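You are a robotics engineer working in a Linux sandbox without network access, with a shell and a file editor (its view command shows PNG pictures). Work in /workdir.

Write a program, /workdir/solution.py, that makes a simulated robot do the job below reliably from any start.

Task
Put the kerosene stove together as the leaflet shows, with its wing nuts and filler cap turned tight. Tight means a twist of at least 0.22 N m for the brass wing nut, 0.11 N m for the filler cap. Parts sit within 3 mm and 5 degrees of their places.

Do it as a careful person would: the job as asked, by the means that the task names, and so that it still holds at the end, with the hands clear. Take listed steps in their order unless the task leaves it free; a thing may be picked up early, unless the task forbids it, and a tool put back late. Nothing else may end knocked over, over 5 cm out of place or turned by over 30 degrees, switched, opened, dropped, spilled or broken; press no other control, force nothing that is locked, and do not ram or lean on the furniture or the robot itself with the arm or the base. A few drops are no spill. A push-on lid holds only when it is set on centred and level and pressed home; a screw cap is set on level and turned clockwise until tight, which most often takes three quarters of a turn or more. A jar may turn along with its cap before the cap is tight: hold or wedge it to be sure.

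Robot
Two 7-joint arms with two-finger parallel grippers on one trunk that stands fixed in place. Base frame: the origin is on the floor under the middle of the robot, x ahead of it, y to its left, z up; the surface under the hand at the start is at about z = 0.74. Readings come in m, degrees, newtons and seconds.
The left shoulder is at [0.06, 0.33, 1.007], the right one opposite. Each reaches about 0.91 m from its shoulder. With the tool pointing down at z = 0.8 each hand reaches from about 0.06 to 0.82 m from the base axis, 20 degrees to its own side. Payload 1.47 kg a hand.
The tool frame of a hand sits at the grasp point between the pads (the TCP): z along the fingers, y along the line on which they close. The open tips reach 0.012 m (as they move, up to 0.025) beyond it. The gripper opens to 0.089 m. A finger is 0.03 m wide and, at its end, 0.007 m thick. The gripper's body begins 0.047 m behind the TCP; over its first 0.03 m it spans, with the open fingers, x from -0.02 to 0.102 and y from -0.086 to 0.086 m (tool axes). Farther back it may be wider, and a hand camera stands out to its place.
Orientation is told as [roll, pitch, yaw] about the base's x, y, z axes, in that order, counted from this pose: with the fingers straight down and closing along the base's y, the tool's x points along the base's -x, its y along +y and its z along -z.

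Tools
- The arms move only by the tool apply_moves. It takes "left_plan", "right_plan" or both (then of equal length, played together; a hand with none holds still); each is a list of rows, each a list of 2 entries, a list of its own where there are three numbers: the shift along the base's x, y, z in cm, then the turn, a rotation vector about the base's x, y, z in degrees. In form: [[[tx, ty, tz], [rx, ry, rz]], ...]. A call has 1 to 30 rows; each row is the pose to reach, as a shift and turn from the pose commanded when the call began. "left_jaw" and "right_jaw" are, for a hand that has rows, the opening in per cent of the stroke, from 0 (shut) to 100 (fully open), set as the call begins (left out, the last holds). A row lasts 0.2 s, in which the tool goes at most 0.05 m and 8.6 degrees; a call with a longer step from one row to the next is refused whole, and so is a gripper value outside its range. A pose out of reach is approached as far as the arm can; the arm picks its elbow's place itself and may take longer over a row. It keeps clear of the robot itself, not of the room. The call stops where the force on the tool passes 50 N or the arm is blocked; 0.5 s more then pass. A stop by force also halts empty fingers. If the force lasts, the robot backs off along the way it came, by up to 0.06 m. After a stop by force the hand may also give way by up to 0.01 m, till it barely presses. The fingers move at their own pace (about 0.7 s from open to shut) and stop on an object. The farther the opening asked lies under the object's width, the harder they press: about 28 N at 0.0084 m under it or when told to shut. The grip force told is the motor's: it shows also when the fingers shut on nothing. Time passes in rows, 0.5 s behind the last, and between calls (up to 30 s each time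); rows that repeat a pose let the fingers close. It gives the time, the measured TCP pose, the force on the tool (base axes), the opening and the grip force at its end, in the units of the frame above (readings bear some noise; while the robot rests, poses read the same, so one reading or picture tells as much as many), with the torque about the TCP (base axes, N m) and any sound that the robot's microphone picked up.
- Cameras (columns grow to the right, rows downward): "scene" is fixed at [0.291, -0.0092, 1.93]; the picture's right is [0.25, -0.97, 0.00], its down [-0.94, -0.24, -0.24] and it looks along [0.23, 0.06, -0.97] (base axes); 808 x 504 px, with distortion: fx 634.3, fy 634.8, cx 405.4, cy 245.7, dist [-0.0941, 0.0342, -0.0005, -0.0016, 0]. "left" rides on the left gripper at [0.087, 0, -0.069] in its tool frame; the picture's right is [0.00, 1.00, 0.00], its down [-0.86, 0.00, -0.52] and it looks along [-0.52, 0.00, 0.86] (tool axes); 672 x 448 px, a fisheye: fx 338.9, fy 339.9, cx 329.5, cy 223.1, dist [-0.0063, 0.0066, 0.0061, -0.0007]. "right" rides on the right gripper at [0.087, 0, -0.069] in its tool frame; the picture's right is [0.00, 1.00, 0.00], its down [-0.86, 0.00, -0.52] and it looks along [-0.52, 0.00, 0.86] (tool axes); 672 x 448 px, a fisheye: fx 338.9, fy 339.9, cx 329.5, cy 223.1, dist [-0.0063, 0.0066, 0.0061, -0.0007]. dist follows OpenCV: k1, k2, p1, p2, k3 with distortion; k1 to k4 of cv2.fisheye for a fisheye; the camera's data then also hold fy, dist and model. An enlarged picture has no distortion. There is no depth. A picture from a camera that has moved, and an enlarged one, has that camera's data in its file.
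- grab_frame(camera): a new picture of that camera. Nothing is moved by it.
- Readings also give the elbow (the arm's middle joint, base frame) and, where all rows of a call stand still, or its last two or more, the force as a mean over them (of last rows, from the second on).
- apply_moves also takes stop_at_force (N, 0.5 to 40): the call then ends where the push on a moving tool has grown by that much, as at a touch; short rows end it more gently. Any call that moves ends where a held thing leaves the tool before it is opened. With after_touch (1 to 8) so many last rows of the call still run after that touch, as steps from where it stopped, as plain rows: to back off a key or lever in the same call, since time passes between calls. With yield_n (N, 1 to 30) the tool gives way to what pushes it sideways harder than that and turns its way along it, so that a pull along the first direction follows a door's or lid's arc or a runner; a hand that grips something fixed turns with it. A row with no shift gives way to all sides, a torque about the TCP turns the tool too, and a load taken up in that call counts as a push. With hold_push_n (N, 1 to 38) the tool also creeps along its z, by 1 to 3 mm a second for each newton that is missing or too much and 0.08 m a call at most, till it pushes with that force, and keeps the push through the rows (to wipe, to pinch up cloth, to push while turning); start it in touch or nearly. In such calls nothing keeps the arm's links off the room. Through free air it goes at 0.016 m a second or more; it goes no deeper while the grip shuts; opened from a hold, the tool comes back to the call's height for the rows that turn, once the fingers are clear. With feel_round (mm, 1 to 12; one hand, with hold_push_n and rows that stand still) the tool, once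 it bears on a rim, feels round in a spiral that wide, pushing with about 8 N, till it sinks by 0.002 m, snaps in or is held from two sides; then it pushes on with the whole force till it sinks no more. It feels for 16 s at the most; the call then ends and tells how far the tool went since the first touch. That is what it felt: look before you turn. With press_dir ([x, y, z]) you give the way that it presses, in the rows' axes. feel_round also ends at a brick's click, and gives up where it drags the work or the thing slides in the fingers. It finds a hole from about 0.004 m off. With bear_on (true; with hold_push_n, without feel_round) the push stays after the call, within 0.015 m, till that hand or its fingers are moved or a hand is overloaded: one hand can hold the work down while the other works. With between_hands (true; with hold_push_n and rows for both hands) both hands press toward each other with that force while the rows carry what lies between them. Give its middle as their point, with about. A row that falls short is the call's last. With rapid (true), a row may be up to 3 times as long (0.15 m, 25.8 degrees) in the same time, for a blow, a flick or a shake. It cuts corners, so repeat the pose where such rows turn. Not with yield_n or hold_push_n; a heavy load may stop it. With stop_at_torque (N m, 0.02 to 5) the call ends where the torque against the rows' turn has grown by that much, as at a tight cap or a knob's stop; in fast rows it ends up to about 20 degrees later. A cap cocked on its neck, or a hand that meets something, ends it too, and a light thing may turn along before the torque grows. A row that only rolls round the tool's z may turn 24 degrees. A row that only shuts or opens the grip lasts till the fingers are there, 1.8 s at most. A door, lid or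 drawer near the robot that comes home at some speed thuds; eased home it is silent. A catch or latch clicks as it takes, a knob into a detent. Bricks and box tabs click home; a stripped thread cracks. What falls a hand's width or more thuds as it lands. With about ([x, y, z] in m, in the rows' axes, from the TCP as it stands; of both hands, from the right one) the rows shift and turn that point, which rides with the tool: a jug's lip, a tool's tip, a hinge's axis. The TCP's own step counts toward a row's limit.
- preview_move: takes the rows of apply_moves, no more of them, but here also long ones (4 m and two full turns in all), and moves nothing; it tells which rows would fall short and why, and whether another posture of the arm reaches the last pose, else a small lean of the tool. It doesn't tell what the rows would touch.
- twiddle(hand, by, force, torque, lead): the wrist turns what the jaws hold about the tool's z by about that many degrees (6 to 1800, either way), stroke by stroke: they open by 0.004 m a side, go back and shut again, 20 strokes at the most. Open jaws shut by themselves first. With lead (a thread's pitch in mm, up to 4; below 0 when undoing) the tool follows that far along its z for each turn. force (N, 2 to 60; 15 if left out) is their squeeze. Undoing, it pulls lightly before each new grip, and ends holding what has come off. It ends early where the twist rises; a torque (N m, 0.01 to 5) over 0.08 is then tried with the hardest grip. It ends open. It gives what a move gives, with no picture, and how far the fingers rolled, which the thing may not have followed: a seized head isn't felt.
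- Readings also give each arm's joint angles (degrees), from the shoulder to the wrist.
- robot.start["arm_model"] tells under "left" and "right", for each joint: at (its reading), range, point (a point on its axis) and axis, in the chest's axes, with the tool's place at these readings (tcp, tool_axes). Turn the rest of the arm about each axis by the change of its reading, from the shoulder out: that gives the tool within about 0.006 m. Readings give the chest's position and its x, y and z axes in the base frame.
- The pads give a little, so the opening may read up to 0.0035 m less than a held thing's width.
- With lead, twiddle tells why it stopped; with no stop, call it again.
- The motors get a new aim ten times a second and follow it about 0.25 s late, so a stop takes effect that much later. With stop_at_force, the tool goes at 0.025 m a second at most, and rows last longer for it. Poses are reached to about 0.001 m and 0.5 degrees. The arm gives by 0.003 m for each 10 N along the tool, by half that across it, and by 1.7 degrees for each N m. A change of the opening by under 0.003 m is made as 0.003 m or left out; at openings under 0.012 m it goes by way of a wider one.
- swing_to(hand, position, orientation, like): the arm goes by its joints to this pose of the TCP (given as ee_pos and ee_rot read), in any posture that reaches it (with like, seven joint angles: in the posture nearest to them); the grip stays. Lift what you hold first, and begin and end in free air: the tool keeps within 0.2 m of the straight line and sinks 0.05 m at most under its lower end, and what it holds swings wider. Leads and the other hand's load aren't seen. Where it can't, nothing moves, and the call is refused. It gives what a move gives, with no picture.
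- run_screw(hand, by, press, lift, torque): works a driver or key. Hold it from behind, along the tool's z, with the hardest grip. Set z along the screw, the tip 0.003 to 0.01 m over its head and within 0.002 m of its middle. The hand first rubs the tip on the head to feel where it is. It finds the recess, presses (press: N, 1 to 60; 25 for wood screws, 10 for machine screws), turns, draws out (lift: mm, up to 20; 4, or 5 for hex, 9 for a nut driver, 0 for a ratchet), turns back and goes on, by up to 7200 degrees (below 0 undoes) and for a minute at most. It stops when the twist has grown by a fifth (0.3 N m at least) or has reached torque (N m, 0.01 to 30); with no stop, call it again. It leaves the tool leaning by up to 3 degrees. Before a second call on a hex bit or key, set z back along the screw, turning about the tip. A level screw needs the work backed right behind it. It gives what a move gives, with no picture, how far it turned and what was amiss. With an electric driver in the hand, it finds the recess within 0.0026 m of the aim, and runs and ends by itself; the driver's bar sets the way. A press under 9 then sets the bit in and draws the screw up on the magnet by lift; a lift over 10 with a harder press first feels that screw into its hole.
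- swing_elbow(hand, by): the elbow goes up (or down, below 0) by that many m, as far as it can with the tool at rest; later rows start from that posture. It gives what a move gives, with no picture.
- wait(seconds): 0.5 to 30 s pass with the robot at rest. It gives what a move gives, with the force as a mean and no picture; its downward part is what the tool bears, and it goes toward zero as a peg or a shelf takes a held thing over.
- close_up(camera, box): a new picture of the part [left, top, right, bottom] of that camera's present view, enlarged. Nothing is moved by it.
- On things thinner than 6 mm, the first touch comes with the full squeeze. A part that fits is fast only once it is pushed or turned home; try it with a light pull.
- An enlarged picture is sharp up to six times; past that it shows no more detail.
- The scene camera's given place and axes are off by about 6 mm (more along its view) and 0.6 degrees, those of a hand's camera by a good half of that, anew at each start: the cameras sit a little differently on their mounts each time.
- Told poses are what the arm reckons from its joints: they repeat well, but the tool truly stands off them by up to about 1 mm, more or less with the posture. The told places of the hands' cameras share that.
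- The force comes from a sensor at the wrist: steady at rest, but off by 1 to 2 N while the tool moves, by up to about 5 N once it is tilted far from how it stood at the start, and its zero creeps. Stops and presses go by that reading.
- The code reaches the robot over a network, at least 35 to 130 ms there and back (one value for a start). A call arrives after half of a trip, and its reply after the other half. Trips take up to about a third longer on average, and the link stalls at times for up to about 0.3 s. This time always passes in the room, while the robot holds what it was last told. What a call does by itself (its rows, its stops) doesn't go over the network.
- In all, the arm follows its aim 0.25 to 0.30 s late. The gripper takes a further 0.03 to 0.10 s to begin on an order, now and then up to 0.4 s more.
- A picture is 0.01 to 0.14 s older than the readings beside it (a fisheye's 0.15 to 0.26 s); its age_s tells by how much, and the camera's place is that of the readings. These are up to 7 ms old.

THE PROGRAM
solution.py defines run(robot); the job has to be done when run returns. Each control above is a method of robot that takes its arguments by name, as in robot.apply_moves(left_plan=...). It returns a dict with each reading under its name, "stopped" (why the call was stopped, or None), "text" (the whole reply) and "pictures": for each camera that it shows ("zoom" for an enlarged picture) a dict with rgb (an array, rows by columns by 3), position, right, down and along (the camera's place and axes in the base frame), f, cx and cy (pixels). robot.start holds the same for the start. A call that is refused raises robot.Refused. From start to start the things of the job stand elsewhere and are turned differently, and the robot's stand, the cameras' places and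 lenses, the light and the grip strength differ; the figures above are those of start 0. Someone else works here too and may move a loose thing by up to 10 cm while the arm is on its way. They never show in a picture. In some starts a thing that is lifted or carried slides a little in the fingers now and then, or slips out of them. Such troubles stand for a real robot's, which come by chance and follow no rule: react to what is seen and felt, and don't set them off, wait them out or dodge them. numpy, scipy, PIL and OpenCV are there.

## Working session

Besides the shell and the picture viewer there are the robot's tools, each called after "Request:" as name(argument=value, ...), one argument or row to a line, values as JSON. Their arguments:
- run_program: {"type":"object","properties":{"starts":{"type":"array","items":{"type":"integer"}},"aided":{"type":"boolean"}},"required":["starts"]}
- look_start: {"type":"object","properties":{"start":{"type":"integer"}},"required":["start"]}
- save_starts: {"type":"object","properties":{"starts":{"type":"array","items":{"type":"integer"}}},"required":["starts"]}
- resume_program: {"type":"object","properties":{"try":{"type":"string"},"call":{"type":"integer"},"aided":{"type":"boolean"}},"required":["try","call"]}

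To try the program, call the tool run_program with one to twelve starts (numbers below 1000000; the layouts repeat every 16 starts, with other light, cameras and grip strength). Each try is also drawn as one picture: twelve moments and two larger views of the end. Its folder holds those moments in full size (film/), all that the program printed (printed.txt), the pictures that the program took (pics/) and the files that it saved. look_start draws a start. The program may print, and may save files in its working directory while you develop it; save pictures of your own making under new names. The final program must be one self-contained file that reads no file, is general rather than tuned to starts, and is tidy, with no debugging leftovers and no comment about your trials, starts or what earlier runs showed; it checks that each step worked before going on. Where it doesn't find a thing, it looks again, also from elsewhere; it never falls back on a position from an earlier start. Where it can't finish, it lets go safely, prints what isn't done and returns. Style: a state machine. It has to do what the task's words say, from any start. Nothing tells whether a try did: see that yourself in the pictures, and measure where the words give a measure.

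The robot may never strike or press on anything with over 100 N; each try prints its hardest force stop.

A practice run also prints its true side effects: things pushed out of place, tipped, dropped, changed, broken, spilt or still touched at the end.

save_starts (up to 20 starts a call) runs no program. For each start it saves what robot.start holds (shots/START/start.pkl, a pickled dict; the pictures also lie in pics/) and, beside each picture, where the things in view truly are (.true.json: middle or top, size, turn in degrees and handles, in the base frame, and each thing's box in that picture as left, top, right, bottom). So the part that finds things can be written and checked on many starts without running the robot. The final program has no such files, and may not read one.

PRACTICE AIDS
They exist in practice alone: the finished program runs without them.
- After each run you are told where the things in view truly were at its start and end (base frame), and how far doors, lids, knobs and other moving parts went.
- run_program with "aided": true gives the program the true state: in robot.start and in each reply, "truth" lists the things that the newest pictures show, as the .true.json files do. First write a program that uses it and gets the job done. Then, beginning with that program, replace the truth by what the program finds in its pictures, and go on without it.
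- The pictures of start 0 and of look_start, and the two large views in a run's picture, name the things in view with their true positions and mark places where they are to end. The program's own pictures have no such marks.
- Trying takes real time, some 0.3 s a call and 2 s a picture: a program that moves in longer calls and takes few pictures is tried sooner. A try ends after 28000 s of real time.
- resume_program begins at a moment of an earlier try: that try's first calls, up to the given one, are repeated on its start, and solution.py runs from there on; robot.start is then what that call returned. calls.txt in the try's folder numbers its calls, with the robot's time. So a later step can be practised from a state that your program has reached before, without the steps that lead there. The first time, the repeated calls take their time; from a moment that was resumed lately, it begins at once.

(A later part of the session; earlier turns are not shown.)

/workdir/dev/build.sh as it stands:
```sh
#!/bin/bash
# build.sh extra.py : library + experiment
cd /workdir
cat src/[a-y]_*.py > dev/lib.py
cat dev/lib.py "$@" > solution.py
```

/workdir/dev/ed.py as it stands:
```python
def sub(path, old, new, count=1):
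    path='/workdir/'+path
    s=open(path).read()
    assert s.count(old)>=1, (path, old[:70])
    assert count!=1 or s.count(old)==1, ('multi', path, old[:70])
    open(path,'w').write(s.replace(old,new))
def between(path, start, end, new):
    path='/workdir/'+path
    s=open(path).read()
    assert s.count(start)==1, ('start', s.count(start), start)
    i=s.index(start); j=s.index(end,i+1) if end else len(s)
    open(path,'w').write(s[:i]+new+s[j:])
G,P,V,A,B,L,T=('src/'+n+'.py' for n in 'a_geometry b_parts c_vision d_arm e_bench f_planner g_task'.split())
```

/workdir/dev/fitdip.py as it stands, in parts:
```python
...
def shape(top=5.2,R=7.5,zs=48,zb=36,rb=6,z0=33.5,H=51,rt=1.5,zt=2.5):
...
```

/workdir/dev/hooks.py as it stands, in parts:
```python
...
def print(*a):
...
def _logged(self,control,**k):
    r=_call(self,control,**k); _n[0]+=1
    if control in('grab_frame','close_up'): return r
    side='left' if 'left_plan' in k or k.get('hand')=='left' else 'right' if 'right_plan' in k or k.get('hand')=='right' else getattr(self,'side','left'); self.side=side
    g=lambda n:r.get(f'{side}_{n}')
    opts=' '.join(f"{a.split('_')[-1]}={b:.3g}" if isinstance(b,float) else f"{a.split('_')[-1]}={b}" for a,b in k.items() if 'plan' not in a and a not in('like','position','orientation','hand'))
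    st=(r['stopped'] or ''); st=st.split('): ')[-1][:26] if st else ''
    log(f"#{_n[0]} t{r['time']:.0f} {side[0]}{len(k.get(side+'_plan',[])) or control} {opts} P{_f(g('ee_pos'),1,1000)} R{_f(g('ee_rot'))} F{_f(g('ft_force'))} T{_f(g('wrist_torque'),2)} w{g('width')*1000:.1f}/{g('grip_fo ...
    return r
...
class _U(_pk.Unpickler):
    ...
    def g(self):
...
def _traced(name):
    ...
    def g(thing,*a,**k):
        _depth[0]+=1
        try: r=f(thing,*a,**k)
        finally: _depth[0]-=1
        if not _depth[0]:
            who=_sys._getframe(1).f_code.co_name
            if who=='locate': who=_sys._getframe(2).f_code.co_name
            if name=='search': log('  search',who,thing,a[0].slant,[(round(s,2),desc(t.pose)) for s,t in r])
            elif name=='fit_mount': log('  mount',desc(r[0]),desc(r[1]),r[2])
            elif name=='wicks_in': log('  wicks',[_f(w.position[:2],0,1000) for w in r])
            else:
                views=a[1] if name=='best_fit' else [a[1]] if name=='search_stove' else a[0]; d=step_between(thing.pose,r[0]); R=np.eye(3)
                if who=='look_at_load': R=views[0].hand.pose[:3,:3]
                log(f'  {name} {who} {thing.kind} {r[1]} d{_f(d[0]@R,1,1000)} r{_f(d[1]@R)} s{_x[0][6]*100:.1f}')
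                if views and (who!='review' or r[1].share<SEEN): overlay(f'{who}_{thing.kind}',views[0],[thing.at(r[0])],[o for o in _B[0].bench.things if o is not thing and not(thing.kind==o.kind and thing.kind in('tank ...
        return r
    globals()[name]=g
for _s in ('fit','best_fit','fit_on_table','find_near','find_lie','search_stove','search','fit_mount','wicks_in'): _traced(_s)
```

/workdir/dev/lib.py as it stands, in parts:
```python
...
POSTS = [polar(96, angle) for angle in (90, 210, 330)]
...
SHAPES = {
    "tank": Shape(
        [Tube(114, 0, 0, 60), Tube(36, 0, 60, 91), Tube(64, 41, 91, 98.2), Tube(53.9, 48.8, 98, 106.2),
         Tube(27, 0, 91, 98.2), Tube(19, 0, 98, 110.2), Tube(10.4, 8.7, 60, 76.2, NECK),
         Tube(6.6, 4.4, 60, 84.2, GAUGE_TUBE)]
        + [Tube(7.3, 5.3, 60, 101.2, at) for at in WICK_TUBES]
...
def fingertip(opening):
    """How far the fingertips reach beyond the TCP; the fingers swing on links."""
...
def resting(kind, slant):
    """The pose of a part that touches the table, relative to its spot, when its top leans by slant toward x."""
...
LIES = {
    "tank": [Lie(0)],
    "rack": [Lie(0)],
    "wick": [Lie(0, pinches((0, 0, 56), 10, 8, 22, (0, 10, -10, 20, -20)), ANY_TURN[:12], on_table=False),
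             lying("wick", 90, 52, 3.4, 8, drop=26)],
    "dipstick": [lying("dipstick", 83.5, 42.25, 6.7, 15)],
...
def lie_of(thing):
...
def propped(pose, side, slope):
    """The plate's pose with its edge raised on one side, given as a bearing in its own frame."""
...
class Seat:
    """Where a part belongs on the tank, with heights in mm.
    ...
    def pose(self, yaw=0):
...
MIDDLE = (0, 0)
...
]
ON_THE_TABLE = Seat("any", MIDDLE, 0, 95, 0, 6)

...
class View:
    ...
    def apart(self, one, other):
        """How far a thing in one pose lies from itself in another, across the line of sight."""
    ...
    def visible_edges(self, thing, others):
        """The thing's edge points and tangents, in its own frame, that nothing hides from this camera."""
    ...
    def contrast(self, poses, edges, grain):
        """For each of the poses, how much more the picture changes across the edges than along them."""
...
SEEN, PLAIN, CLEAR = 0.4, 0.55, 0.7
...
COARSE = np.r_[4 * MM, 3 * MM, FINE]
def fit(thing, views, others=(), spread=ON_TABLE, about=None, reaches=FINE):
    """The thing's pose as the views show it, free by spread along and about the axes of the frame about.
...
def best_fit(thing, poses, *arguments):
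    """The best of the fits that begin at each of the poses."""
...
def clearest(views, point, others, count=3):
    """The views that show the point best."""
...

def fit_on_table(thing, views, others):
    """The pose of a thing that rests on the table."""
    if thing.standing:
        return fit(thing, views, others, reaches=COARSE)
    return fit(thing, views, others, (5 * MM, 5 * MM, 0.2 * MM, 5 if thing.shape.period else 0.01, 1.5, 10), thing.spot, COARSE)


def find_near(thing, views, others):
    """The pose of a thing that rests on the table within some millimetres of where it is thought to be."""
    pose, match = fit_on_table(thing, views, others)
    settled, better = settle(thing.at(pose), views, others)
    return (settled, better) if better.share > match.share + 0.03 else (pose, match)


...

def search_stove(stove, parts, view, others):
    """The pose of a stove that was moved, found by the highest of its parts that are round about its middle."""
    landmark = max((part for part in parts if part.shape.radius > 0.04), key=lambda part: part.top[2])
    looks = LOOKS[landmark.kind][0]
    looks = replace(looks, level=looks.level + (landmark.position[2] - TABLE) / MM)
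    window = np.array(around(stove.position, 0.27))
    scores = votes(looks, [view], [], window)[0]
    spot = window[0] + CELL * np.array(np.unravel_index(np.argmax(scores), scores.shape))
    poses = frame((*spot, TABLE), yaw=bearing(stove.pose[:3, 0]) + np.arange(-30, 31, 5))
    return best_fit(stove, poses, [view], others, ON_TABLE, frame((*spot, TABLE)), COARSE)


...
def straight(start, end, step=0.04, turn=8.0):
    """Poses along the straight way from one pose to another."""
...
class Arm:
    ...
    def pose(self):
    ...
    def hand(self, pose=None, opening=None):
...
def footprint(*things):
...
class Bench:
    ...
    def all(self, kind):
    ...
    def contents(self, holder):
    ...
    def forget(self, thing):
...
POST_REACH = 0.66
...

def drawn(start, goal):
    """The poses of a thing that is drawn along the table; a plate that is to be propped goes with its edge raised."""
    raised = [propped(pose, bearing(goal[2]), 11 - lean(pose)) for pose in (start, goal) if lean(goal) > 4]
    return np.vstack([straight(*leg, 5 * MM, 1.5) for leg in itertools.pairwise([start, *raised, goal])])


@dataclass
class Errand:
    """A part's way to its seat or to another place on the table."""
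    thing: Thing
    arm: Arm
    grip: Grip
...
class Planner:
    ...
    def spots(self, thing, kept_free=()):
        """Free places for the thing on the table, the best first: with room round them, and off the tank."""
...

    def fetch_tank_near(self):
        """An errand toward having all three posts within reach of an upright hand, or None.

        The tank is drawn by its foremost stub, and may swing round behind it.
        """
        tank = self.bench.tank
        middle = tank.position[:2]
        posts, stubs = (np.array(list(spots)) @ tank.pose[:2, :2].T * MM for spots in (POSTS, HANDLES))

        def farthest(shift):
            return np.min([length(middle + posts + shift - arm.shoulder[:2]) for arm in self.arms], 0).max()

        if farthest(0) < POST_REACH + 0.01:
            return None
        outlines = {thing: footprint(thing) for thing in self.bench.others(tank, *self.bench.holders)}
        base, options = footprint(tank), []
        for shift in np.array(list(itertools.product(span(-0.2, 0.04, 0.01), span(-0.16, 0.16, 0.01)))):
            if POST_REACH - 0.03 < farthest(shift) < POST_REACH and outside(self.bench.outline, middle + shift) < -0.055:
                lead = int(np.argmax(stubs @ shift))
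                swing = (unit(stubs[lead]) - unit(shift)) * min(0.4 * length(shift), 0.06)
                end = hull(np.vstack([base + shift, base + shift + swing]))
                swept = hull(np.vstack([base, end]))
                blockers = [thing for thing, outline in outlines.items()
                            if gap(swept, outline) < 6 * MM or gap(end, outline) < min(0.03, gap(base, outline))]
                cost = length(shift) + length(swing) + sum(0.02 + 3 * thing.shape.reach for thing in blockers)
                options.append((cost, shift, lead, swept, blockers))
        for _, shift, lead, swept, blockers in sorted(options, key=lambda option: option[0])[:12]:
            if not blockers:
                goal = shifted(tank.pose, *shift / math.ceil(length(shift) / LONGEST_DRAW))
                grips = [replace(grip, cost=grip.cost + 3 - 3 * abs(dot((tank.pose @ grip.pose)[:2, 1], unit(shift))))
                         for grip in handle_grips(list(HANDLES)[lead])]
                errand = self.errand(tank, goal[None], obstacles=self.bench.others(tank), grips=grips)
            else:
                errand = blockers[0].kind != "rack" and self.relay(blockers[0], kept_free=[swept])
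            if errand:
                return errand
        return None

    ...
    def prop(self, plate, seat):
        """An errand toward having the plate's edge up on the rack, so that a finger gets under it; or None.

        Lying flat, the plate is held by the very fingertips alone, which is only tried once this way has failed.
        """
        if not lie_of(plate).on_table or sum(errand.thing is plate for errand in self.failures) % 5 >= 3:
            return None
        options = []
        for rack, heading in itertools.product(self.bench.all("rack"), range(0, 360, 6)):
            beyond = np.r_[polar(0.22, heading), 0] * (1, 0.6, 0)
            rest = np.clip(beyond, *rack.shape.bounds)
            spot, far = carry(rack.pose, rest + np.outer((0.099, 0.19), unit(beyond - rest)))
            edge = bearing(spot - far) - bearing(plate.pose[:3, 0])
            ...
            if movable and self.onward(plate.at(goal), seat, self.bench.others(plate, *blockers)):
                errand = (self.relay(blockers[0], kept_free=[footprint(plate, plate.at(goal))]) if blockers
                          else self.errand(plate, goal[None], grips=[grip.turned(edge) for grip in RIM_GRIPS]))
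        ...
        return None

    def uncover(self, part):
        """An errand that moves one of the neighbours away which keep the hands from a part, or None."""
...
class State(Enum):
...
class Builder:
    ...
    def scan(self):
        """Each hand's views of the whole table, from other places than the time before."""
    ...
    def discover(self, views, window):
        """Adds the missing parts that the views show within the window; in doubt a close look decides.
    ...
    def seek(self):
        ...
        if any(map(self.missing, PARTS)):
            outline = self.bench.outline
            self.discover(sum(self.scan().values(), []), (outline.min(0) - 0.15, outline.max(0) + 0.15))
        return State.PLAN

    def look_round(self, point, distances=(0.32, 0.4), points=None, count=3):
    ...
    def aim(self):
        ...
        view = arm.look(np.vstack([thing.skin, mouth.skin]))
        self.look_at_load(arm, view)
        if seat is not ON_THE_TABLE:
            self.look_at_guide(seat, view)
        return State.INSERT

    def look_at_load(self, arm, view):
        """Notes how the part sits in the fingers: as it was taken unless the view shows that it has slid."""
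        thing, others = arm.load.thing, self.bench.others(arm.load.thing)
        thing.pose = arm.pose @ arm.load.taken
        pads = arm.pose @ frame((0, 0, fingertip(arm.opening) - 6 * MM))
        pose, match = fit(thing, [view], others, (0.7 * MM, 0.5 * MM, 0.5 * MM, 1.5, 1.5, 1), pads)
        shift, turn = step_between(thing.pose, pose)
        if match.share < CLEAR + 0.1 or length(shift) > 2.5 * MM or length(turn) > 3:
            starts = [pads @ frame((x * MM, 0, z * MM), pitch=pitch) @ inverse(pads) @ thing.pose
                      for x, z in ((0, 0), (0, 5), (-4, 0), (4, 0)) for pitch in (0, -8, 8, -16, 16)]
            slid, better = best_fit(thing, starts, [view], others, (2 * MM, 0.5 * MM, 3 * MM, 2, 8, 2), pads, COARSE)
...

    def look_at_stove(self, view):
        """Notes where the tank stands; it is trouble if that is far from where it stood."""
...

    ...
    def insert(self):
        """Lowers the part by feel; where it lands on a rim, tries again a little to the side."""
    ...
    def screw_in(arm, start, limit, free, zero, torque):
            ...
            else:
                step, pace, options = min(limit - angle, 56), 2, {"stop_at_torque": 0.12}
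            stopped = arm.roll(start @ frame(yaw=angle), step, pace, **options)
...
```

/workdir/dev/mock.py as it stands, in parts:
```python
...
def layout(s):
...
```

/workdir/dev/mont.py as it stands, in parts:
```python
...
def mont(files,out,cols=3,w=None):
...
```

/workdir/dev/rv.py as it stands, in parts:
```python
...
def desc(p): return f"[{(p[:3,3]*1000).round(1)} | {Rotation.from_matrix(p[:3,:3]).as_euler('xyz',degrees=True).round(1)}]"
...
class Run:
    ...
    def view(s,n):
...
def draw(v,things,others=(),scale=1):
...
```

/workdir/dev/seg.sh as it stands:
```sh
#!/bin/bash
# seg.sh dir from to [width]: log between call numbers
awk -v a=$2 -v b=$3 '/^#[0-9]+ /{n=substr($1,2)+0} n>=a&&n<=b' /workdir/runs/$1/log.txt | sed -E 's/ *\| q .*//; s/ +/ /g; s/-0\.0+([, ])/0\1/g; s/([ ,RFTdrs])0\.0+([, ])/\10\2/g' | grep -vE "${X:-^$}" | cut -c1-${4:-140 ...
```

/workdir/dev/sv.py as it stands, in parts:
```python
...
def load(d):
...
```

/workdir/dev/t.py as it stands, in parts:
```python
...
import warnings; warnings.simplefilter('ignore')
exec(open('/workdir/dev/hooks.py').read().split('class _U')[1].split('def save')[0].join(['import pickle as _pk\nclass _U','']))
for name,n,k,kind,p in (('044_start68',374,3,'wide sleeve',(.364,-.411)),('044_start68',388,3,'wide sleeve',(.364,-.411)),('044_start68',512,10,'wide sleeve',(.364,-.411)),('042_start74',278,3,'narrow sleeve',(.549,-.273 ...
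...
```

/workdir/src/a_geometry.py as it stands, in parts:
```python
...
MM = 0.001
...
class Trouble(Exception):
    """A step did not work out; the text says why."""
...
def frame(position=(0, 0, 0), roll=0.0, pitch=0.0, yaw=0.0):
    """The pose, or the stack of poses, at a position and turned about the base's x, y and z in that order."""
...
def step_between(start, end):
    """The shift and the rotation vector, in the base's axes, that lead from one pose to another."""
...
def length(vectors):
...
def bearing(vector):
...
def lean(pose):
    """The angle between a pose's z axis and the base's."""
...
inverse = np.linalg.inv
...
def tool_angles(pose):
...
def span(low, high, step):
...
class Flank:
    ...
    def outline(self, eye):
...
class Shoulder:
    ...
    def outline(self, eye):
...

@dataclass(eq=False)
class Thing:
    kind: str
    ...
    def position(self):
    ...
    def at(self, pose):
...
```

```bash
cd /workdir && python dev/pecks.py . runs/045_* | sed -E 's/ [0-9]+[a-z]:[01]( |$)/ /g; s/ [0-9]+[a-z]:[01](\([^)]*\))?( |$)/ /g; s/ [0-9]+[a-z]:[01](\([^)]*\))?( |$)/ /g; s/ [0-9]+[a-z]:[01](\([^)]*\))?( |$)/ /g; s/ [0-9]+[a-z]:[01](\([^)]*\))?( |$)/ /g; s/ [0-9]+[a-z]:[01](\([^)]*\))?( |$)/ /g'; cat dev/nuts.py | head -5; python dev/nuts.py runs/045_* | cut -c1-220; python dev/tw.py runs/045_* 2>&1 | tail -12 | cut -c1-200
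```

```text
045_start76 495n:3(0.4,0.4,0.3) 
045_start77 SLID0.1,0.1,-0.8/-0.3 SLID1.6,0.4,4.9/0.8 SLID-0.9,-2.6,9.2/-0.9 546n:3(0.1,-0.1,0.0) 
045_start78 SLID1.8,0.1,-0.9/5.4 585n:3(0.7,-0.0,0.6) 688n:14(0.0,0.0,0.0) SLID-0.7,-0.4,-0.8/0.1
045_start79 SLID-1.6,-0.1,3.5/2.7 SLID1.5,0.3,-2.3/-0.9 
045_start80 SLID2.0,0.1,-2.4/-1.2 SLID-1.5,-0.4,1.9/1.6 SLID0.0,1.2,1.1/-0.0 SLID0.6,-0.4,5.4/0.0 
045_start81 SLID-0.3,-1.8,2.0/0.0 387p:3(0.2,-0.1,-0.1) 622n:3(0.3,0.1,0.2) SLID2.0,-0.5,4.1/3.6
045_start82 
045_start83 130w:14 SLID-5.3,0.3,-5.7/-9.7 SLID-2.4,0.7,-4.8/-5.0 SLID1.3,-4.6,7.1/-0.5 415n:3(0.0,-0.1,0.1)
045_start84 391p:4(-0.4,-0.3,-0.2) 421n:3(0.3,0.0,0.1) 
045_start85 SLID6.6,-0.4,-9.5/26.4 
045_start86 SLID1.5,-0.3,4.7/-1.4 536n:3(-0.1,-0.0,-0.1) SLID-1.5,-0.0,2.5/3.8 886n:15(0.1,0.3,0.0) 
045_start87 SLID1.1,0.5,1.0/-0.0 SLID0.6,-1.0,1.3/0.0 
import sys,re
for d in sys.argv[1:]:
    out=None
    for line in open(d+'/log.txt'):
        if line.startswith('== '):
start76 #405 l Done: nut. n13 T0.34
start76 #509 l Done: nut. n13 T0.34
start76 #610 l Done: nut. n13 T0.41
start77 #459 l Done: nut. n13 T0.37
start77 #560 l Done: nut. n13 T0.33
start77 #661 r Done: nut. n13 T0.36
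start78 #494 l Done: nut. n13 T0.32
start78 #599 l Done: nut. n13 T0.34
start78 #735 l Done: nut. n13 T0.33
start79 #390 l Done: nut. n13 T0.37
start79 #478 l Done: nut. n13 T0.45
start79 #580 l Done: nut. n13 T0.65
start80 #403 l Done: nut. n13 T0.37
start80 #503 l Done: nut. n13 T0.38
start80 #604 l Done: nut. n13 T0.81
start81 #420 r Done: nut. n13 T0.57
start81 #527 l Done: nut. n13 T0.38
start81 #636 l Done: nut. n13 T0.53
start83 Setback: no hand has room t n0 T0.53
start83 Setback: no hand has room t n0 T0.53
start83 Setback: no hand has room t n0 T0.53
start83 Setback: no hand has room t n0 T0.53
start83 Setback: no hand has room t n0 T0.53
start83 Setback: no hand has room t n0 T0.53
start83 Setback: no hand has room t n0 T0.53
start83 Setback: no hand has room t n0 T0.53
start84 #435 l Done: nut. n13 T0.31
start84 #526 l Done: nut. n13 T0.31
start84 #622 r Done: nut. n13 T0.40
start85 #435 l Done: nut. n13 T0.34
start85 #536 l Done: nut. n13 T0.35
start85 #639 r Done: nut. n13 T0.34
start86 #550 l Done: nut. n13 T0.36
start86 #663 l Done: nut. n13 T0.38
start86 #944 l Done: nut. n13 T0.82
start82 l 66 | | | 49 17 -31 3
start82 r 9 | | 40 69 | -28 1 -30 0 -29 0 -31 0 -29 17
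start83 l 57 | | | 30 1 28 3 29 4 |
start83 r -11 | | 38 63 |
start84 l 69 | | | -64 -109 -32 | 43 2 | 30 -5 31 | -28 9 | -36 19 | -32 -6
start84 r 56 | | 52 | | | | -31 16 |
start85 l 63 | | | -27 39 -9 25 -30 17 -18 13 -12 53 15 | -33 -4 | -26 7 -20
start85 r -4 | | 56 | | -33 3 | -31 -3
start86 l -54 | | | -27 10 67 | | -35 | | 34 | -30 -4 -36 -11 | | -26 -1 | -27 -1 -28 43 | -25 17
start86 r 8 | | 36 | | 39 68 35 | | -29 -146F -28 | | | | -48 -90 -13 | 26 | -43 -69 -36 7 | 46
start87 l 33 | | | 51 | -71 12 | -26 18 | -32 -4 | | 33 65 109 61 | | | | | | | |
start87 r 61 | | 29 | | -30 -5 | | 38 | | | | | | | |
```

```bash
cd /workdir/dev && f(){ X='fit review|^== |jaw=|swing_to|[lr][12] P' ./seg.sh $1 $2 $3 150 | sed -E 's/ T[-0-9.,]+ w.*\/[0-9]+//; s/the force on the tool chan/T/; s/ t[0-9]+ [lr][0-9]+ force=4//; s/ R[-0-9.,]+//' | tr '\n' ';'; echo; echo; }; f 045_start78 686 731; f 045_start76 493 505; f 045_start77 544 556; f 045_start81 620 632; f 045_start84 419 431; f 045_start83 128 173; ./seg.sh 045_start80 668 680 120
```

```text
#686 t1337 l12 P563.9,134.7,1002.4 F0.6,-0.7,0.9; fit look_at_stove tank M(0.55,347) d-1.2,-1.0,0 r0,0,0.1 s-0.2; fit look_at_load nut M(0.91,159) d0,0.0,0 r-0.4,-0.4,0 s0.1; fit look_at_guide tank M(0.71,30) d-0.4,-0.9,0 r0,0,0 s-0.0;#691 P562.1,133.6,978.0 F0.5,-0.5,1.4 T;#694 P564.7,134.8,977.2 F0.1,-0.3,1.4 T;#697 P560.3,131.9,977.9 F0.3,0.2,1.9 T;#700 P562.5,134.6,977.9 F0.5,-0.3,1.4 T;#703 P562.8,131.6,977.8 F0.6,-0.4,1.4 T;#706 P560.9,133.7,977.9 F0.2,-0.5,1.8 T;#709 P564.4,133.3,977.9 F0.3,-0.4,1.6 T;#712 P563.9,136.3,976.0 F1.1,-0.5,0.6 T;#715 P561.0,130.6,977.8 F0.2,-0.4,1.7 T;#718 P559.8,131.5,977.9 F0.2,-0.4,1.5 T;#721 P565.0,134.9,977.0 F-0.1,-0.4,1.4 T;#724 P560.1,134.4,977.7 F0.6,-0.1,1.9 T;#727 P564.9,132.1,977.9 F0.3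,-0.3,1.7 T;#730 P565.2,136.4,972.2 F-0.1,-0.6,1.4;#731 P564.9,136.4,966.3 F0.9,-0.4,1.8 T;

#493 t961 l13 P487.1,304.0,1004.2 F-0.2,-0.3,0.3; fit look_at_stove tank M(0.57,480) d-1.0,-1.6,0 r0,0,0.3 s0.3; fit look_at_load nut M(0.96,165) d0.4,0.4,0.3 r-0.1,-0.1,0 s-0.7; fit look_at_guide tank M(0.98,41) d1.1,-0.8,0 r0,0.0,0 s-0.0;#498 P487.7,301.4,978.9 F-0.2,-0.1,0.1 T;#501 P488.1,300.9,979.8 F-0.4,-0.3,0.5 T;#504 P486.4,302.1,973.7 F0.4,-0.3,0.2;#505 P486.8,302.4,968.6 F-0.5,-0.4,0.6 T;

#544 t1488 l22 P518.6,135.7,1003.2 F0.2,0.1,-0.6; fit look_at_stove tank M(0.72,443) d-1.1,1.9,0 r0,0.1,-0.7 s-0.0; fit look_at_load nut M(0.95,164) d0.1,-0.1,0 r0.3,0.1,0.1 s0.0; fit look_at_guide tank M(1.00,42) d-0.2,0.6,0 r0,0,0 s-0.0;#549 P518.9,138.9,976.1 F0.2,0.4,-0.4 T;#552 P518.2,140.3,976.4 F2.3,-1.6,-1.7 T;#555 P519.3,139.3,972.3 F0.3,0.3,-0.6;#556 P519.3,139.6,966.0 F-0.1,0.3,-0.3 T;

#620 t1271 l4 P363.4,-73.1,1004.1 F-0.8,0.1,1.0; fit look_at_stove tank M(0.58,469) d0.6,1.0,0 r0,0.0,1.3 s0.3; fit look_at_load nut M(0.95,148) d0.3,0.1,0.2 r-0.3,0.1,0.2 s-0.5; fit look_at_guide tank M(0.92,23) d-0.5,-0.7,0 r0,0,0 s0.0;#625 P365.0,-74.6,978.8 F-1.0,0.8,1.1 T;#628 P363.9,-76.2,979.5 F-0.8,0.4,1.5 T;#631 P365.9,-72.7,973.2 F-0.7,-0.3,1.2;#632 P365.8,-73.2,967.9 F-0.8,0.2,1.2 T;

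#419 t822 l25 P594.4,44.0,1002.2 F-1.1,-0.7,-0.7; fit look_at_stove tank M(0.63,343) d-0.7,-0.4,0 r0,0,0 s0.4; fit look_at_load nut M(0.93,166) d0.3,0,0.1 r0.3,0.3,0.5 s-0.1; fit look_at_guide tank M(1.00,42) d0.7,0.1,0 r0,0,0.0 s-0.0;#424 P594.6,43.7,976.7 F-1.0,-0.2,0.1 T;#427 P593.4,44.6,976.8 F-0.5,-0.6,0.1 T;#430 P594.6,44.7,971.1 F-0.7,-0.4,-0.1;#431 P594.5,44.4,966.1 F-0.8,-0.7,0.3 T;

#128 t253 l25 P692.8,168.7,1048.4 F0.1,-0.2,0.1; fit look_at_stove tank M(0.83,1107) d0.6,0.7,0 r0,0,0.1 s-0.4;#130 t254 l4 P693.4,169.2,934.9 F0,-0.1,0.1; fit look_at_load wick M(0.75,64) d0.4,0.2,0.2 r-0.4,0.2,-0.1 s-0.2; best_fit look_at_load wick M(0.91,77) d-5.3,0.3,-5.7 r-0.3,-9.7,-0.1 s-0.3; fit look_at_guide tank M(0.88,113) d-0.6,-0.5,0 r0,0,0 s-0.1;#133 P689.5,172.3,912.7 F0.3,-0.3,0.4 T;#136 P688.2,174.0,912.4 F0.2,-0.3,0.7 T;#139 P690.3,171.0,912.8 F0.1,-0.3,0.6 T;#142 P687.7,172.2,912.5 F0.2,-0.2,0.7 T;#145 P690.9,173.3,912.9 F0.1,-0.3,0.6 T;#148 P688.7,170.4,912.8 F0.1,-0.3,0.5 T;#151 P690.0,174.1,912.6 F0.2,-0.2,0.5 T;#154 P686.5,173.6,912.2 F0.1,-0.2,0.4 T;#157 P692.1,171.4,912.8 F-0.1,-0.3,0.9 T;#160 P689.9,169.9,912.9 F0.3,-0.4,0.7 T;#163 P688.2,175.1,911.7 F0.2,-0.4,0.1 T;#166 P687.3,170.5,912.7 F0.3,-0.3,0.6 T;#169 P691.3,174.4,912.8 F-0.1,-0.3,0.7 T;#172 P686.6,175.5,902.7 F0.6,-0.5,0.5;#173 P687.1,174.3,897.7 F2.7,-1.6,-1.4 T;

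#668 t1338 l3 P540.7,88.0,967.6 R-0.2,0.1,56.6 F2.9,0.1,0.2 T0,0.00,0.34 w6.8/10
#669 t1339 l3 P540.7,87.9,967.7 R0.1,-0.1,55.1 F3.4,-0.1,0.1 T0.03,0,0.36 w6.8/10
#670 t1340 l1 jaw=44.9 P539.7,87.3,967.8 R0.1,-0.1,54.6 F0.3,-0.7,0.3 T0.08,0.04,0.06 w40.0/0
#671 t1343 l11 P539.8,87.8,970.9 R-0.2,-0.1,-116.5 F0.5,-0.4,-0.4 T0.05,0.07,0.04 w40.0/0
#672 t1345 l1 jaw=8.99 P539.8,87.9,970.8 R-0.2,-0.1,-116.6 F0.3,-0.4,-0.5 T0.04,0.05,0.05 w8.4/0
#673 t1346 l2 force=4 P540.2,87.5,966.9 R-0.2,-0.1,-116.6 F-0.1,-0.2,0.5 T0.02,0,0.05 w8.4/0 the force on the tool chan
#674 t1352 l30 torque=0.12 P541.6,88.8,968.2 R0.3,0.4,-170.0 F4.1,-0.7,0.7 T0.04,-0.08,0.81 w16.0/28
#675 t1354 l1 jaw=44.9 P541.7,89.0,968.1 R0.3,0.4,-170.1 F0.2,-0.2,-0.5 T0.02,0.02,0.05 w39.6/0
#676 t1355 l4 P539.4,88.0,1007.6 R0.4,-0.1,-171.7 F0.3,-0.3,0 T0.04,0.05,0.05 w39.6/0
>> Done: nut.
== plan pan ring real 2726
 errand pan ring left seat 0 -0,0,132 -> 0,0,52 cpu 0
== fetch pan ring real 2726
#677 t1358 l12 jaw=24.7 P567.8,-50.1,886.1 R0.2,0,132.3 F0.2,-0.1,-0.3 T-0.01,0.02,0.04 w21.6/0
 fit review pan ring M(0.81,237) d-0.3,-1.4,0 r0,0.0,-0.2 s-0.1
 find_near fetch pan ring M(0.78,259) d-0.6,-1.3,0 r0,0.0,-0.1 s0.4
== pick pan ring real 2732
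#680 t1360 l1 P567.1,-51.3,886.6 R0.2,0,132.3 F-0.2,-0.4,-0.2 T0.04,-0.02,0.05 w21.6/0
```

```bash
cd /workdir/dev && cat > /tmp/t1.py <<'EOF'
import sys; sys.path.insert(0,'/workdir/dev')
from st import *
for s in list(range(64,88)):
    b=layout(s); self=b.planner
    tank = self.bench.tank
    middle = tank.position[:2]
    posts = np.array(POSTS) @ tank.pose[:2, :2].T * MM
    print(s%16, round(np.min([length(middle + posts - arm.shoulder[:2]) for arm in self.arms], 0).max(),4),end='; ')
b=layout(77); P=b.planner
e0,r0=P.errand,P.relay
def relay(t,*a,**k):
    r=r0(t,*a,**k); print('relay',t.kind,t.position.round(3),bool(r),'pickable',bool(e0(t)),len(P.spots(t,k.get('kept_free',())))); return r
P.relay=relay
print(P.fetch_tank_near())
EOF
python /tmp/t1.py; grep errand ../runs/045_start77/log.txt | cut -c1-120; for a in "79 580 700" "81 420 526" "81 636 740" "86 944 1041"; do set -- $a; ./seg.sh 045_start$1 $2 $3 140 | grep -B6 -E 'T[-0-9.]+,[-0-9.]+,0\.[5-9]' | sed -E 's/ P.* T/ T/' | tr '\n' ';' | cut -c1-520; echo; done
```

```text
0 0.6092; 1 0.5487; 2 0.6943; 3 0.7809; 4 0.6058; 5 0.5861; 6 0.6569; 7 0.7187; 8 0.6266; 9 0.6249; 10 0.6408; 11 0.7684; 12 0.5869; 13 0.671; 14 0.7004; 15 0.6362; 0 0.6089; 1 0.5487; 2 0.695; 3 0.7822; 4 0.6064; 5 0.5852; 6 0.6581; 7 0.7174; relay nut [0.426 0.111 0.74 ] False pickable False 24
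relay nut [0.426 0.111 0.74 ] False pickable False 24
relay nut [0.426 0.111 0.74 ] False pickable False 24
relay nut [0.426 0.111 0.74 ] False pickable False 24
relay nut [0.426 0.111 0.74 ] False pickable False 24
relay nut [0.426 0.111 0.74 ] False pickable False 24
relay nut [0.426 0.111 0.74 ] False pickable False 24
relay nut [0.426 0.111 0.74 ] False pickable False 24
relay nut [0.426 0.111 0.74 ] False pickable False 24
relay nut [0.426 0.111 0.74 ] False pickable False 24
relay nut [0.426 0.111 0.74 ] False pickable False 24
relay nut [0.426 0.111 0.74 ] False pickable False 24
None
  errand wick left seat 0.9 -0,0,-95 -> -0,0,-90 cpu 57
  errand wick left seat 1.0 -0,0,-95 -> -0,-0,150 cpu 46
  errand wick left seat 1.0 -0,0,-95 -> 0,-0,30 cpu 46
  errand wick left seat 1.0 -0,0,-95 -> 0,0,-90 cpu 52
  errand wick left seat 1.0 -0,0,-95 -> -0,-0,150 cpu 51
  errand wick left seat 1.0 -0,-0,130 -> -0,0,-150 cpu 50
  errand dipstick right seat 11.9 -0,-30,85 -> 0,54,-75 cpu 53
  errand cap right seat 0.7 -0,-0,-90 -> -0,0,180 cpu 64
  errand narrow sleeve right seat 0.5 -0,-0,-180 -> 0,0,-30 cpu 55
  errand spreader right seat 1.2 0,-0,45 -> 0,0,-45 cpu 51
  errand wide sleeve right seat 1.8 -0,0,-180 -> 0,0,-60 cpu 56
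  errand wide sleeve right seat 2.7 0,0,-135 -> 0,-0,120 cpu 57
  errand chimney left seat 1.5 -0,-0,15 -> -0,-0,135 cpu 57
  errand nut left RELAY [395.9,-129.4,740.0 | 0.0,0.0,0.0] 1.0 -0,-0,-87 -> 0,-0,0 cpu 61
  errand nut right RELAY [408.2,-216.0,740.0 | 0.0,0.0,-120.0] 1.3 -0,-0,-11 -> 0,-0,-120 cpu 1
  errand tank left RELAY [564.1,61.2,740.2 | -0.0,0.1,-89.8] 12.6 -0,-45,-90 -> -0,-45,-90 cpu 1
  errand nut right RELAY [493.9,-178.9,740.0 | 0.0,0.0,0.0] 1.1 -0,-0,-119 -> 0,-0,180 cpu 2
  errand plate left RELAY [562.3,354.3,756.2 | 3.5,6.8,22.5] 2.2 0,0,85 -> 8,0,85 cpu 1
  errand plate left seat 0.9 24,3,65 -> 17,-0,-168 cpu 1
  errand nut left seat 2.9 0,-0,0 -> -0,-0,-179 cpu 1
  errand nut left seat 0.8 0,-0,-120 -> -0,-0,122 cpu 1
  errand nut right seat 1.4 0,-0,180 -> -0,0,-119 cpu 0
  errand pan ring right seat 0.3 0,0,128 -> -0,-0,-178 cpu 1
#646 t1276 l3 T-0.01,0.06,0.01 w7.6/0;#647 t1277 l3 T-0.01,0.04,0.06 w8.4/2;#648 t1278 l1 jaw=44.9 T0.01,0.06,0 w40.0/0;#649 t1281 l11 T0.01,0.04,0 w40.0/0;#650 t1282 l1 jaw=8.99 T0.01,0.05,0 w8.4/0;#651 t1283 l2 force=4 T0,0.07,0.01 w8.4/0 the force on the tool chan;#652 t1291 l30 torque=0.12 T-0.03,0.03,0.65 w15.3/23;

#501 t1018 l3 T-0.08,-0.04,0.03 w8.7/1;#502 t1019 l3 T-0.11,-0.04,0.04 w9.1/1;#503 t1020 l3 T-0.08,-0.09,0.08 w9.9/2;#504 t1021 l3 T-0.09,-0.04,0.13 w10.6/4;#505 t1022 l3 T-0.05,-0.06,0.19 w11.8/6;#506 t1024 l3 T-0.12,-0.13,0.23 w12.5/7;#507 t1026 l3 T-0.04,-0.05,0.57 w9.1/19;

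#724 t1492 l3 T-0.05,-0.12,0.02 w8.4/0;#725 t1493 l3 T-0.05,-0.14,0.06 w9.1/1;#726 t1494 l3 T-0.03,-0.13,0.10 w9.9/3;#727 t1495 l3 T0.02,-0.10,0.14 w10.6/4;#728 t1496 l3 T-0.03,-0.12,0.19 w11.8/6;#729 t1498 l3 T-0.02,-0.12,0.23 w12.5/7;#730 t1499 l3 T-0.03,-0.09,0.53 w9.1/18;

#1012 t2048 l3 T-0.10,-0.11,0.04 w7.7/0;#1013 t2050 l4 torque=0.12 T-0.11,-0.08,0.11 w8.4/2;#1014 t2051 l1 jaw=44.9 T-0.08,-0.11,0.04 w40.3/0;#1015 t2054 l11 T-0.09,-0.12,0.04 w40.3/0;#1016 t2055 l1 jaw=8.99 T-0.08,-0.13,0.04 w8.7/0;#1017 t2056 l2 force=4 T-0.09,-0.11,0.05 w8.7/0 the force on the tool chan;#1018 t2063 l30 torque=0.12 T-0.11,-0.16,0.82 w14.9/28;
```

```bash
cd /workdir/dev && cat > /tmp/t2.py <<'EOF'
import sys,time; sys.path.insert(0,'/workdir/dev')
from rv import *
ims=[]
for name,call,pitch,side in (('045_start82',324,-10,0),('045_start82',335,-10,0),('045_start77',303,0,1),('045_start77',311,0,1)):
    r=Run(name); v=r.view(call); hand=v.hand.pose
    gs=[g for g in LIES['wide sleeve'][0].grips if abs(tool_angles(g.pose)[1]-pitch)<1 and (inverse(g.pose)[1,3]>0)==side]
    thing=Thing('wide sleeve',SHAPES['wide sleeve'],hand@inverse(gs[0].pose))
    pads=hand@frame((0,0,fingertip(0.005)-6*MM))
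    t=time.time()
    grid=np.array(list(itertools.product(span(-18,18,2),[0],span(-2,12,2),(-6,-3,0,3,6),span(-24,24,2))))
    poses=pads@frame(grid[:,:3]*MM,grid[:,3],grid[:,4])@inverse(pads)@thing.pose
    sc=v.contrast(poses,v.visible_edges(thing,[]),2*MM)
    top=np.argsort(-sc)[:8]; t1=time.time()-t
    for spread in ((2*MM,0.5*MM,3*MM,2,8,2),(3*MM,1.5*MM,3*MM,4,8,2)):
        p,m=best_fit(thing,poses[top],[v],[],spread,pads,COARSE)
        print(len(grid),round(t1,1),round(time.time()-t,1),grid[top[0]],m,desc(inverse(pads)@p@inverse(thing.pose)@pads))
    ims.append(draw(v,[thing.at(p)]))
mont(ims,'/tmp/m.jpg',4,380)
EOF
cat mont.py | head -8; python /tmp/t2.py
```

```text
import sys, numpy as np
from PIL import Image, ImageDraw
def mont(files,out,cols=3,w=None):
    ims=[Image.open(f).convert('RGB') if isinstance(f,str) else Image.fromarray(f) for f in files]
    if w: ims=[i.resize((w,int(i.height*w/i.width)),Image.LANCZOS) for i in ims]
    W=max(i.width for i in ims);H=max(i.height for i in ims)
    rows=(len(ims)+cols-1)//cols
    o=Image.new('RGB',(W*min(cols,len(ims)),H*rows))
19000 1.5 1.6 [10.  0. 12. -6.  0.] Match(share=0.44559585492227977, count=86, shown=193) [[ 8.4 -1.   8.2] | [-9.1  0.8  0.7]]
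19000 1.5 1.8 [10.  0. 12. -6.  0.] Match(share=0.4690721649484536, count=91, shown=194) [[ 7.6 -2.2  9.5] | [-10.1   1.4   0.8]]
19000 1.3 1.5 [10.  0. 10. -6.  0.] Match(share=0.9057591623036649, count=173, shown=191) [[ 7.9 -0.3  3.3] | [-10.3   3.1   0.9]]
19000 1.3 1.6 [10.  0. 10. -6.  0.] Match(share=0.8952879581151832, count=171, shown=191) [[ 7.6 -0.5  3.8] | [-10.3   3.1   0.9]]
19000 1.3 1.5 [0. 0. 8. 3. 0.] Match(share=0.8162162162162162, count=151, shown=185) [[-0.5 -0.3  6.5] | [4.  0.3 0. ]]
19000 1.3 1.6 [0. 0. 8. 3. 0.] Match(share=0.8118279569892473, count=151, shown=186) [[-0.4 -0.3  6.4] | [4.  0.3 0. ]]
19000 1.5 1.7 [0. 0. 8. 3. 0.] Match(share=0.8594594594594595, count=159, shown=185) [[-0.  -0.4  6.2] | [4.2 0.1 0.2]]
19000 1.5 1.9 [0. 0. 8. 3. 0.] Match(share=0.8502673796791443, count=159, shown=187) [[-0.2 -0.4  6.3] | [4.2 0.1 0. ]]
```

```bash
cd /workdir && PYTHONPATH=dev python - <<'EOF'
from ed import *
# in-hand search
between(T,'''    def look_at_load(self, arm, view):''','''    def look_at_stove(self, view):''','''    def look_at_load(self, arm, view):
        """Notes how the part sits in the fingers; tells whether the view shows it there."""
        thing = arm.load.thing
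        pads = arm.pose @ frame((0, 0, fingertip(arm.opening) - 6 * MM))
        pose, match = find_held(thing.at(arm.pose @ arm.load.taken), view, self.bench.others(thing), pads)
        if match.share >= SEEN:
            thing.pose, arm.load.pose = pose, inverse(arm.pose) @ pose
        return match.share >= SEEN

''')
sub(T,'''        self.look_at_load(arm, view)
        if seat is not ON_THE_TABLE:
''','''        if not (self.look_at_load(arm, view) or seat is ON_THE_TABLE) or not arm.holding:
            raise Trouble(f"the {thing.kind} isn't to be seen in the fingers")
        if seat is not ON_THE_TABLE:
''')
sub(V,'''def search_stove(stove, parts, view, others):''','''def find_held(thing, view, others, pads):
    """The pose of a thing between the pads: about as it was taken, unless the view shows that it has slid or drooped."""
    def slid(xs, zs, rolls, pitches):
        x, z, roll, pitch = np.array(list(itertools.product(xs, zs, rolls, pitches))).T
        return pads @ frame(np.c_[x, 0 * x, z] * MM, roll, pitch) @ inverse(pads) @ thing.pose

    def best_of(starts):
        other, better = best_fit(thing, starts, [view], others, (2 * MM, 0.5 * MM, 3 * MM, 2, 8, 2), pads, COARSE)
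        differs = better.share > match.share + 0.15 and view.apart(thing, thing.at(other)) > MM
        return (other, better) if differs else (pose, match)

    pose, match = fit(thing, [view], others, (0.7 * MM, 0.5 * MM, 0.5 * MM, 1.5, 1.5, 1), pads)
    shift, turn = step_between(thing.pose, pose)
    if match.share < CLEAR + 0.1 or length(shift) > 2.5 * MM or length(turn) > 3:
        pitches = span(-16, 16, 8)
        pose, match = best_of([*slid((0, -4, 4), [0], [0], pitches), *slid([0], [5], [0], pitches)])
    if match.share < PLAIN + 0.05 and match.shown:
        poses = slid(span(-14, 14, 2), span(-2, 10, 2), span(-12, 12, 2), span(-27, 27, 2.5))
        pose, match = best_of(poses[np.argsort(-view.contrast(poses, view.visible_edges(thing, others), 2 * MM))[:10]])
    return pose, match


def search_stove(stove, parts, view, others):''')
sub(P,'Seat("any", MIDDLE, 0, 95, 0, 6)','Seat("any", MIDDLE, 0, 95, 8, 14)')
# lying things rest as the table lets them
between(V,'''def fit_on_table(thing, views, others):''','''def find_near(''','''def fit_on_table(thing, views, others):
    """The pose of a thing that rests on the table; how a lying one is rolled about its axis isn't kept."""
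    if thing.standing:
        return fit(thing, views, others, reaches=COARSE)
    spread = (5 * MM, 5 * MM, 0.2 * MM, 8 if thing.shape.period else 0.01, 1.5, 10)
    pose, match = fit(thing, views, others, spread, thing.spot, COARSE)
    return thing.at(pose).spot @ resting(thing.kind, lie_of(thing).slant), match


''')
# phantoms
sub(T,'''            outline = self.bench.outline
            self.discover(sum(self.scan().values(), []), (outline.min(0) - 0.15, outline.max(0) + 0.15))
        return State.PLAN
''','''            views, outline = sum(self.scan().values(), []), self.bench.outline
            self.forget_the_absent(views)
            self.discover(views, (outline.min(0) - 0.15, outline.max(0) + 0.15))
        return State.PLAN

    def forget_the_absent(self, views):
        for thing in self.bench.others(self.bench.tank, *self.bench.holders):
            others = self.bench.others(thing, *self.bench.contents(thing))
            match = fit_on_table(thing, clearest(views, thing.top, others), others)[1]
            if match.share < SEEN / 2 and match.shown >= 20:
                self.bench.forget(thing)
''')
sub(T,'min(limit - angle, 56), 2,','min(limit - angle, 26), 2,')
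# planner
between(L,'def drawn(start, goal):','@dataclass\nclass Errand','''def drawn(start, goal):
    """The poses of a thing that is drawn along the table.

    A plate that is to be propped goes with its edge raised, and ends just over its prop.
    """
    knots = [goal] if lean(goal) < 4 else [propped(pose, bearing(goal[2]), slant - lean(pose))
                                           for pose, slant in ((start, 11), (goal, 11), (goal, lean(goal) + 0.6))]
    return np.vstack([straight(*leg, 5 * MM, 1.5) for leg in itertools.pairwise([start, *knots])])


''')
sub(L,'if farthest(0) < POST_REACH + 0.01:','if farthest(0) < POST_REACH + (12 if self.bench.contents(tank) else 4) * MM:')
sub(L,'middle + shift) < -0.055:','middle + shift) < -0.035:')
sub(L,'''errand = blockers[0].kind != "rack" and self.relay(blockers[0], kept_free=[swept])''','''errand = self.clear_away(blockers, swept)''')
sub(L,'''                errand = (self.relay(blockers[0], kept_free=[footprint(plate, plate.at(goal))]) if blockers''','''                errand = (self.clear_away(blockers, footprint(plate, plate.at(goal))) if blockers''')
sub(L,'''    def fetch_tank_near(self):''','''    def clear_away(self, blockers, outline):
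        """An errand toward having the blockers out of the outline, or None."""
        if not all(lie_of(blocker).grips for blocker in blockers):
            return None
        first = next(filter(self.errand, blockers), None)
        return self.relay(first, kept_free=[outline]) if first else self.uncover(blockers[0])

    def fetch_tank_near(self):''')
sub('dev/hooks.py',"*[f'SOUND {v}' for a,v in r.items() if 'sound' in a]","*['SOUND '+l[:90] for l in r['text'].splitlines() if any(w in l.lower() for w in ('sound','heard','thud','crack','click','microph'))]")
sub('dev/hooks.py',"views=a[1] if name=='best_fit' else [a[1]] if name=='search_stove' else a[0]","views=a[1] if name=='best_fit' else [a[1]] if name=='search_stove' else [a[0]] if name=='find_held' else a[0]")
sub('dev/hooks.py',"'find_lie','search_stove'","'find_lie','find_held','search_stove'")
EOF
grep -n "def between" -A6 dev/ed.py; dev/build.sh dev/hooks.py; cd dev; (python mock.py 77 83 87 82 67 75 | cut -c1-520) & (python mock.py 78 80 81 85 86 76 | cut -c1-520); wait
```

```text
7:def between(path, start, end, new):
8-    path='/workdir/'+path
9-    s=open(path).read()
10-    assert s.count(start)==1, ('start', s.count(start), start)
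11-    i=s.index(start); j=s.index(end,i+1) if end else len(s)
12-    open(path,'w').write(s[:i]+new+s[j:])
13-G,P,V,A,B,L,T=('src/'+n+'.py' for n in 'a_geometry b_parts c_vision d_arm e_bench f_planner g_task'.split())
78 [tank:l1.0 by 41] wick:l0.9 wick:l0.9 wick:l1.0 wick:l1.0 wick:l1.0 wick:l1.2 dips:l10.0/35°>48° cap:l0.8(l75) narr:r5.0/20° spre:r5.1/30° wide:l1.4 chim:l1.5 [nut:l1.9 by 470] [nut:r1.5 by 103] [plat:l1.8>8° by 72] plat:l0.9/20°>17° nut:l2.7/10°(l220) nut:l1.4/10°(l220) nut:l2.1(l220) pan :l0.3 NOROUTE
80 wick:l1.0 wick:l1.3 wick:l1.5/10° wick:l1.8 wick:l1.9 wick:l1.7/10° dips:l10.1/30°>54° cap:r0.8(l75) narr:l0.2 spre:r3.2/20° wide:r4.8/10° chim:l1.5 [nut:r1.7 by 233] [plat:l2.3>8° by 65] plat:l0.9/23°>17° nut:l1.7(l220) nut:l1.7/10°(l220) nut:l1.9(l220) pan :l0.0
81 wick:l3.2 wick:l3.2 wick:l3.2/10° wick:l3.0 wick:r2.7/10° wick:r2.2/10° [dips:l16.1/20° cpu4 by 605] dips:r10.4/35°>49° cap:l1.1(l75) narr:r0.5 spre:r0.8 wide:r2.8 chim:r2.5 [nut:l3.8/10° NOROUTE cpu3 by 97] [plat:l4.2>8° NOROUTE by 129] plat:l0.9/25°>17° nut:r2.3(l220) nut:l2.9(r220) nut:l3.1/10°(l220) pan :r0.0
85 wick:l1.8/10° wick:l2.0/10° wick:l2.2 wick:l2.2 wick:l2.2 wick:l1.9/10° [rack:l2.9 by 36] dips:l10.5/34°>48° cap:r1.5(r70) narr:r0.4 spre:r0.4 wide:r2.4 chim:l1.5 [nut:l2.8/10° cpu4 by 163] [nut:l3.3/10° cpu4 by 188] [plat:l4.8>8° by 33] plat:l0.9/19°>17° nut:l1.7(l220) nut:l2.6/10°(l220) nut:r2.7/10°(l220) pan :r0.0
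86 wick:l1.0 wick:l1.0 wick:l1.0 wick:l1.0 wick:l1.1 wick:l1.1 [rack:l2.4 by 23] dips:l9.8/30°>54° cap:r0.3(r75) narr:r2.4/10° spre:r3.0/10° wide:l2.9 NOROUTE chim:l1.5 [nut:r0.7 by 153] [nut:l2.6 by 193] [plat:l1.7>8° by 138] plat:l0.9/19° nut:l2.7(l220) nut:l1.1(l220) nut:r1.0(l220) pan :r2.3
76 wick:l1.0 wick:l1.0 wick:l1.0 wick:l1.3 wick:l1.5 wick:l1.4/10° dips:l9.8/28°>53° cap:r1.0(l75) narr:l2.5/10° spre:r4.0/20° wide:l1.4 chim:l1.5 [nut:r2.3 by 222] [plat:l2.2>8° by 84] plat:l0.9/24°>17° nut:l1.5(l220) nut:l2.1/10°(l220) nut:l2.8(l220) pan :l0.0
77 [nut:r0.4 cpu4 by 447] [nut:r0.0 by 61] [tank:l11.4/45° by 14] wick:l0.9 wick:l1.0 wick:l1.0 wick:l1.0 wick:l1.0 wick:l1.0 dips:r11.9/30°>54° cpu4 cap:r0.7(r75) narr:r0.5 spre:r1.1 wide:r1.7 chim:r1.5 [nut:l0.5 by 132] [plat:l2.2>8° by 63] plat:l0.9/25°>17° nut:l2.7(l220) nut:r2.7(l220) nut:r1.2(l220) pan :r0.1
83 [cap:r0.9 by 371] [nut:r3.2/10° cpu6 by 349] [nut:r6.6/20° cpu7 by 609] [tank:l1.5 by 43] [tank:l1.5 by 45] [tank:l1.5 by 40] wick:l0.8 wick:l0.8 wick:l0.8 wick:l0.8 wick:l0.8 wick:l0.8 dips:l9.3/29°>53° cap:r1.2(l75) narr:r2.9/20° spre:r3.5/20° wide:r4.8/10° chim:l1.5 [plat:l1.5>8° by 88] plat:l2.7/25°>17° nut:l6.2/20°(l220) nut:r7.0/20°(l220) nut:r1.4/10°(l220) pan :r6.5/20°
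87 [nut:r1.4/10° by 137] [nut:r5.1/10° cpu7 by 122] [tank:l1.5 by 35] [tank:l1.5 by 30] wick:l0.8 wick:l0.8 wick:l0.8 wick:l0.8 wick:l0.8 wick:l0.8 [dips:l15.8/45° cpu13 by 626] dips:r10.3/25°>59° cap:l0.0(r75) narr:r2.9/10° spre:r0.7 wide:r1.4 chim:l1.5 NOROUTE [plat:l1.5>8° by 71] plat:l0.9/21°>17° nut:l3.2(l220) nut:l2.0/10°(l220) nut:r1.4(l220) pan :r0.0
82 [tank:l0.7 by 32] [tank:l0.7 by 32] wick:l1.0 wick:l1.0 wick:l1.0 wick:l0.9 wick:l0.9 wick:l0.9 dips:l9.6/29°>53° cap:l2.2(l75) narr:r3.2/20° spre:r3.6/20° wide:r5.4/20° chim:l1.5 [nut:l0.0 by 179] [plat:l1.5>8° by 147] plat:l0.9/24°>17° nut:l1.5(l220) nut:l2.9(l220) nut:l1.3(l220) pan :r5.6/10°
67 [cap:r0.9 by 371] [nut:r7.2/20° cpu4 by 494] [nut:r7.3/20° cpu6 by 431] [tank:l1.5 by 43] [tank:l1.2 by 40] [tank:l1.5 by 50] wick:l0.8 wick:l0.8 wick:l0.8 wick:l0.8 wick:l0.8 wick:l0.8 dips:l9.0/31°>53° cap:r1.3(l75) narr:r2.9/20° spre:r3.5/20° wide:r4.8/10° chim:l1.5 [plat:l1.6>8° by 87] plat:l2.7/25°>17° nut:l6.3/20°(l220) nut:r7.0/20°(l220) nut:r1.6(l220) pan :r6.5/20°
75 [cap:r1.7 by 115] [nut:r4.8/20° cpu3 by 532] [nut:r4.8 cpu6 by 294] [tank:l1.2 by 55] [tank:l1.5 by 60] wick:l0.8 wick:l0.8 wick:l0.8 wick:l0.8 wick:l0.8 wick:l0.8 [rack:l0.1 by 36] dips:r12.4/35°>48° cap:r9.0/20°(l75) narr:r3.3/20° spre:r4.0/20° wide:l4.7/10° chim:l1.5 [plat:l5.4>8° by 41] plat:l2.6/24°>17° nut:l3.0/10°(l220) nut:l4.5/20° NOROUTE(l220) nut:r1.4/10°(l220) pan :r7.0/20°
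```

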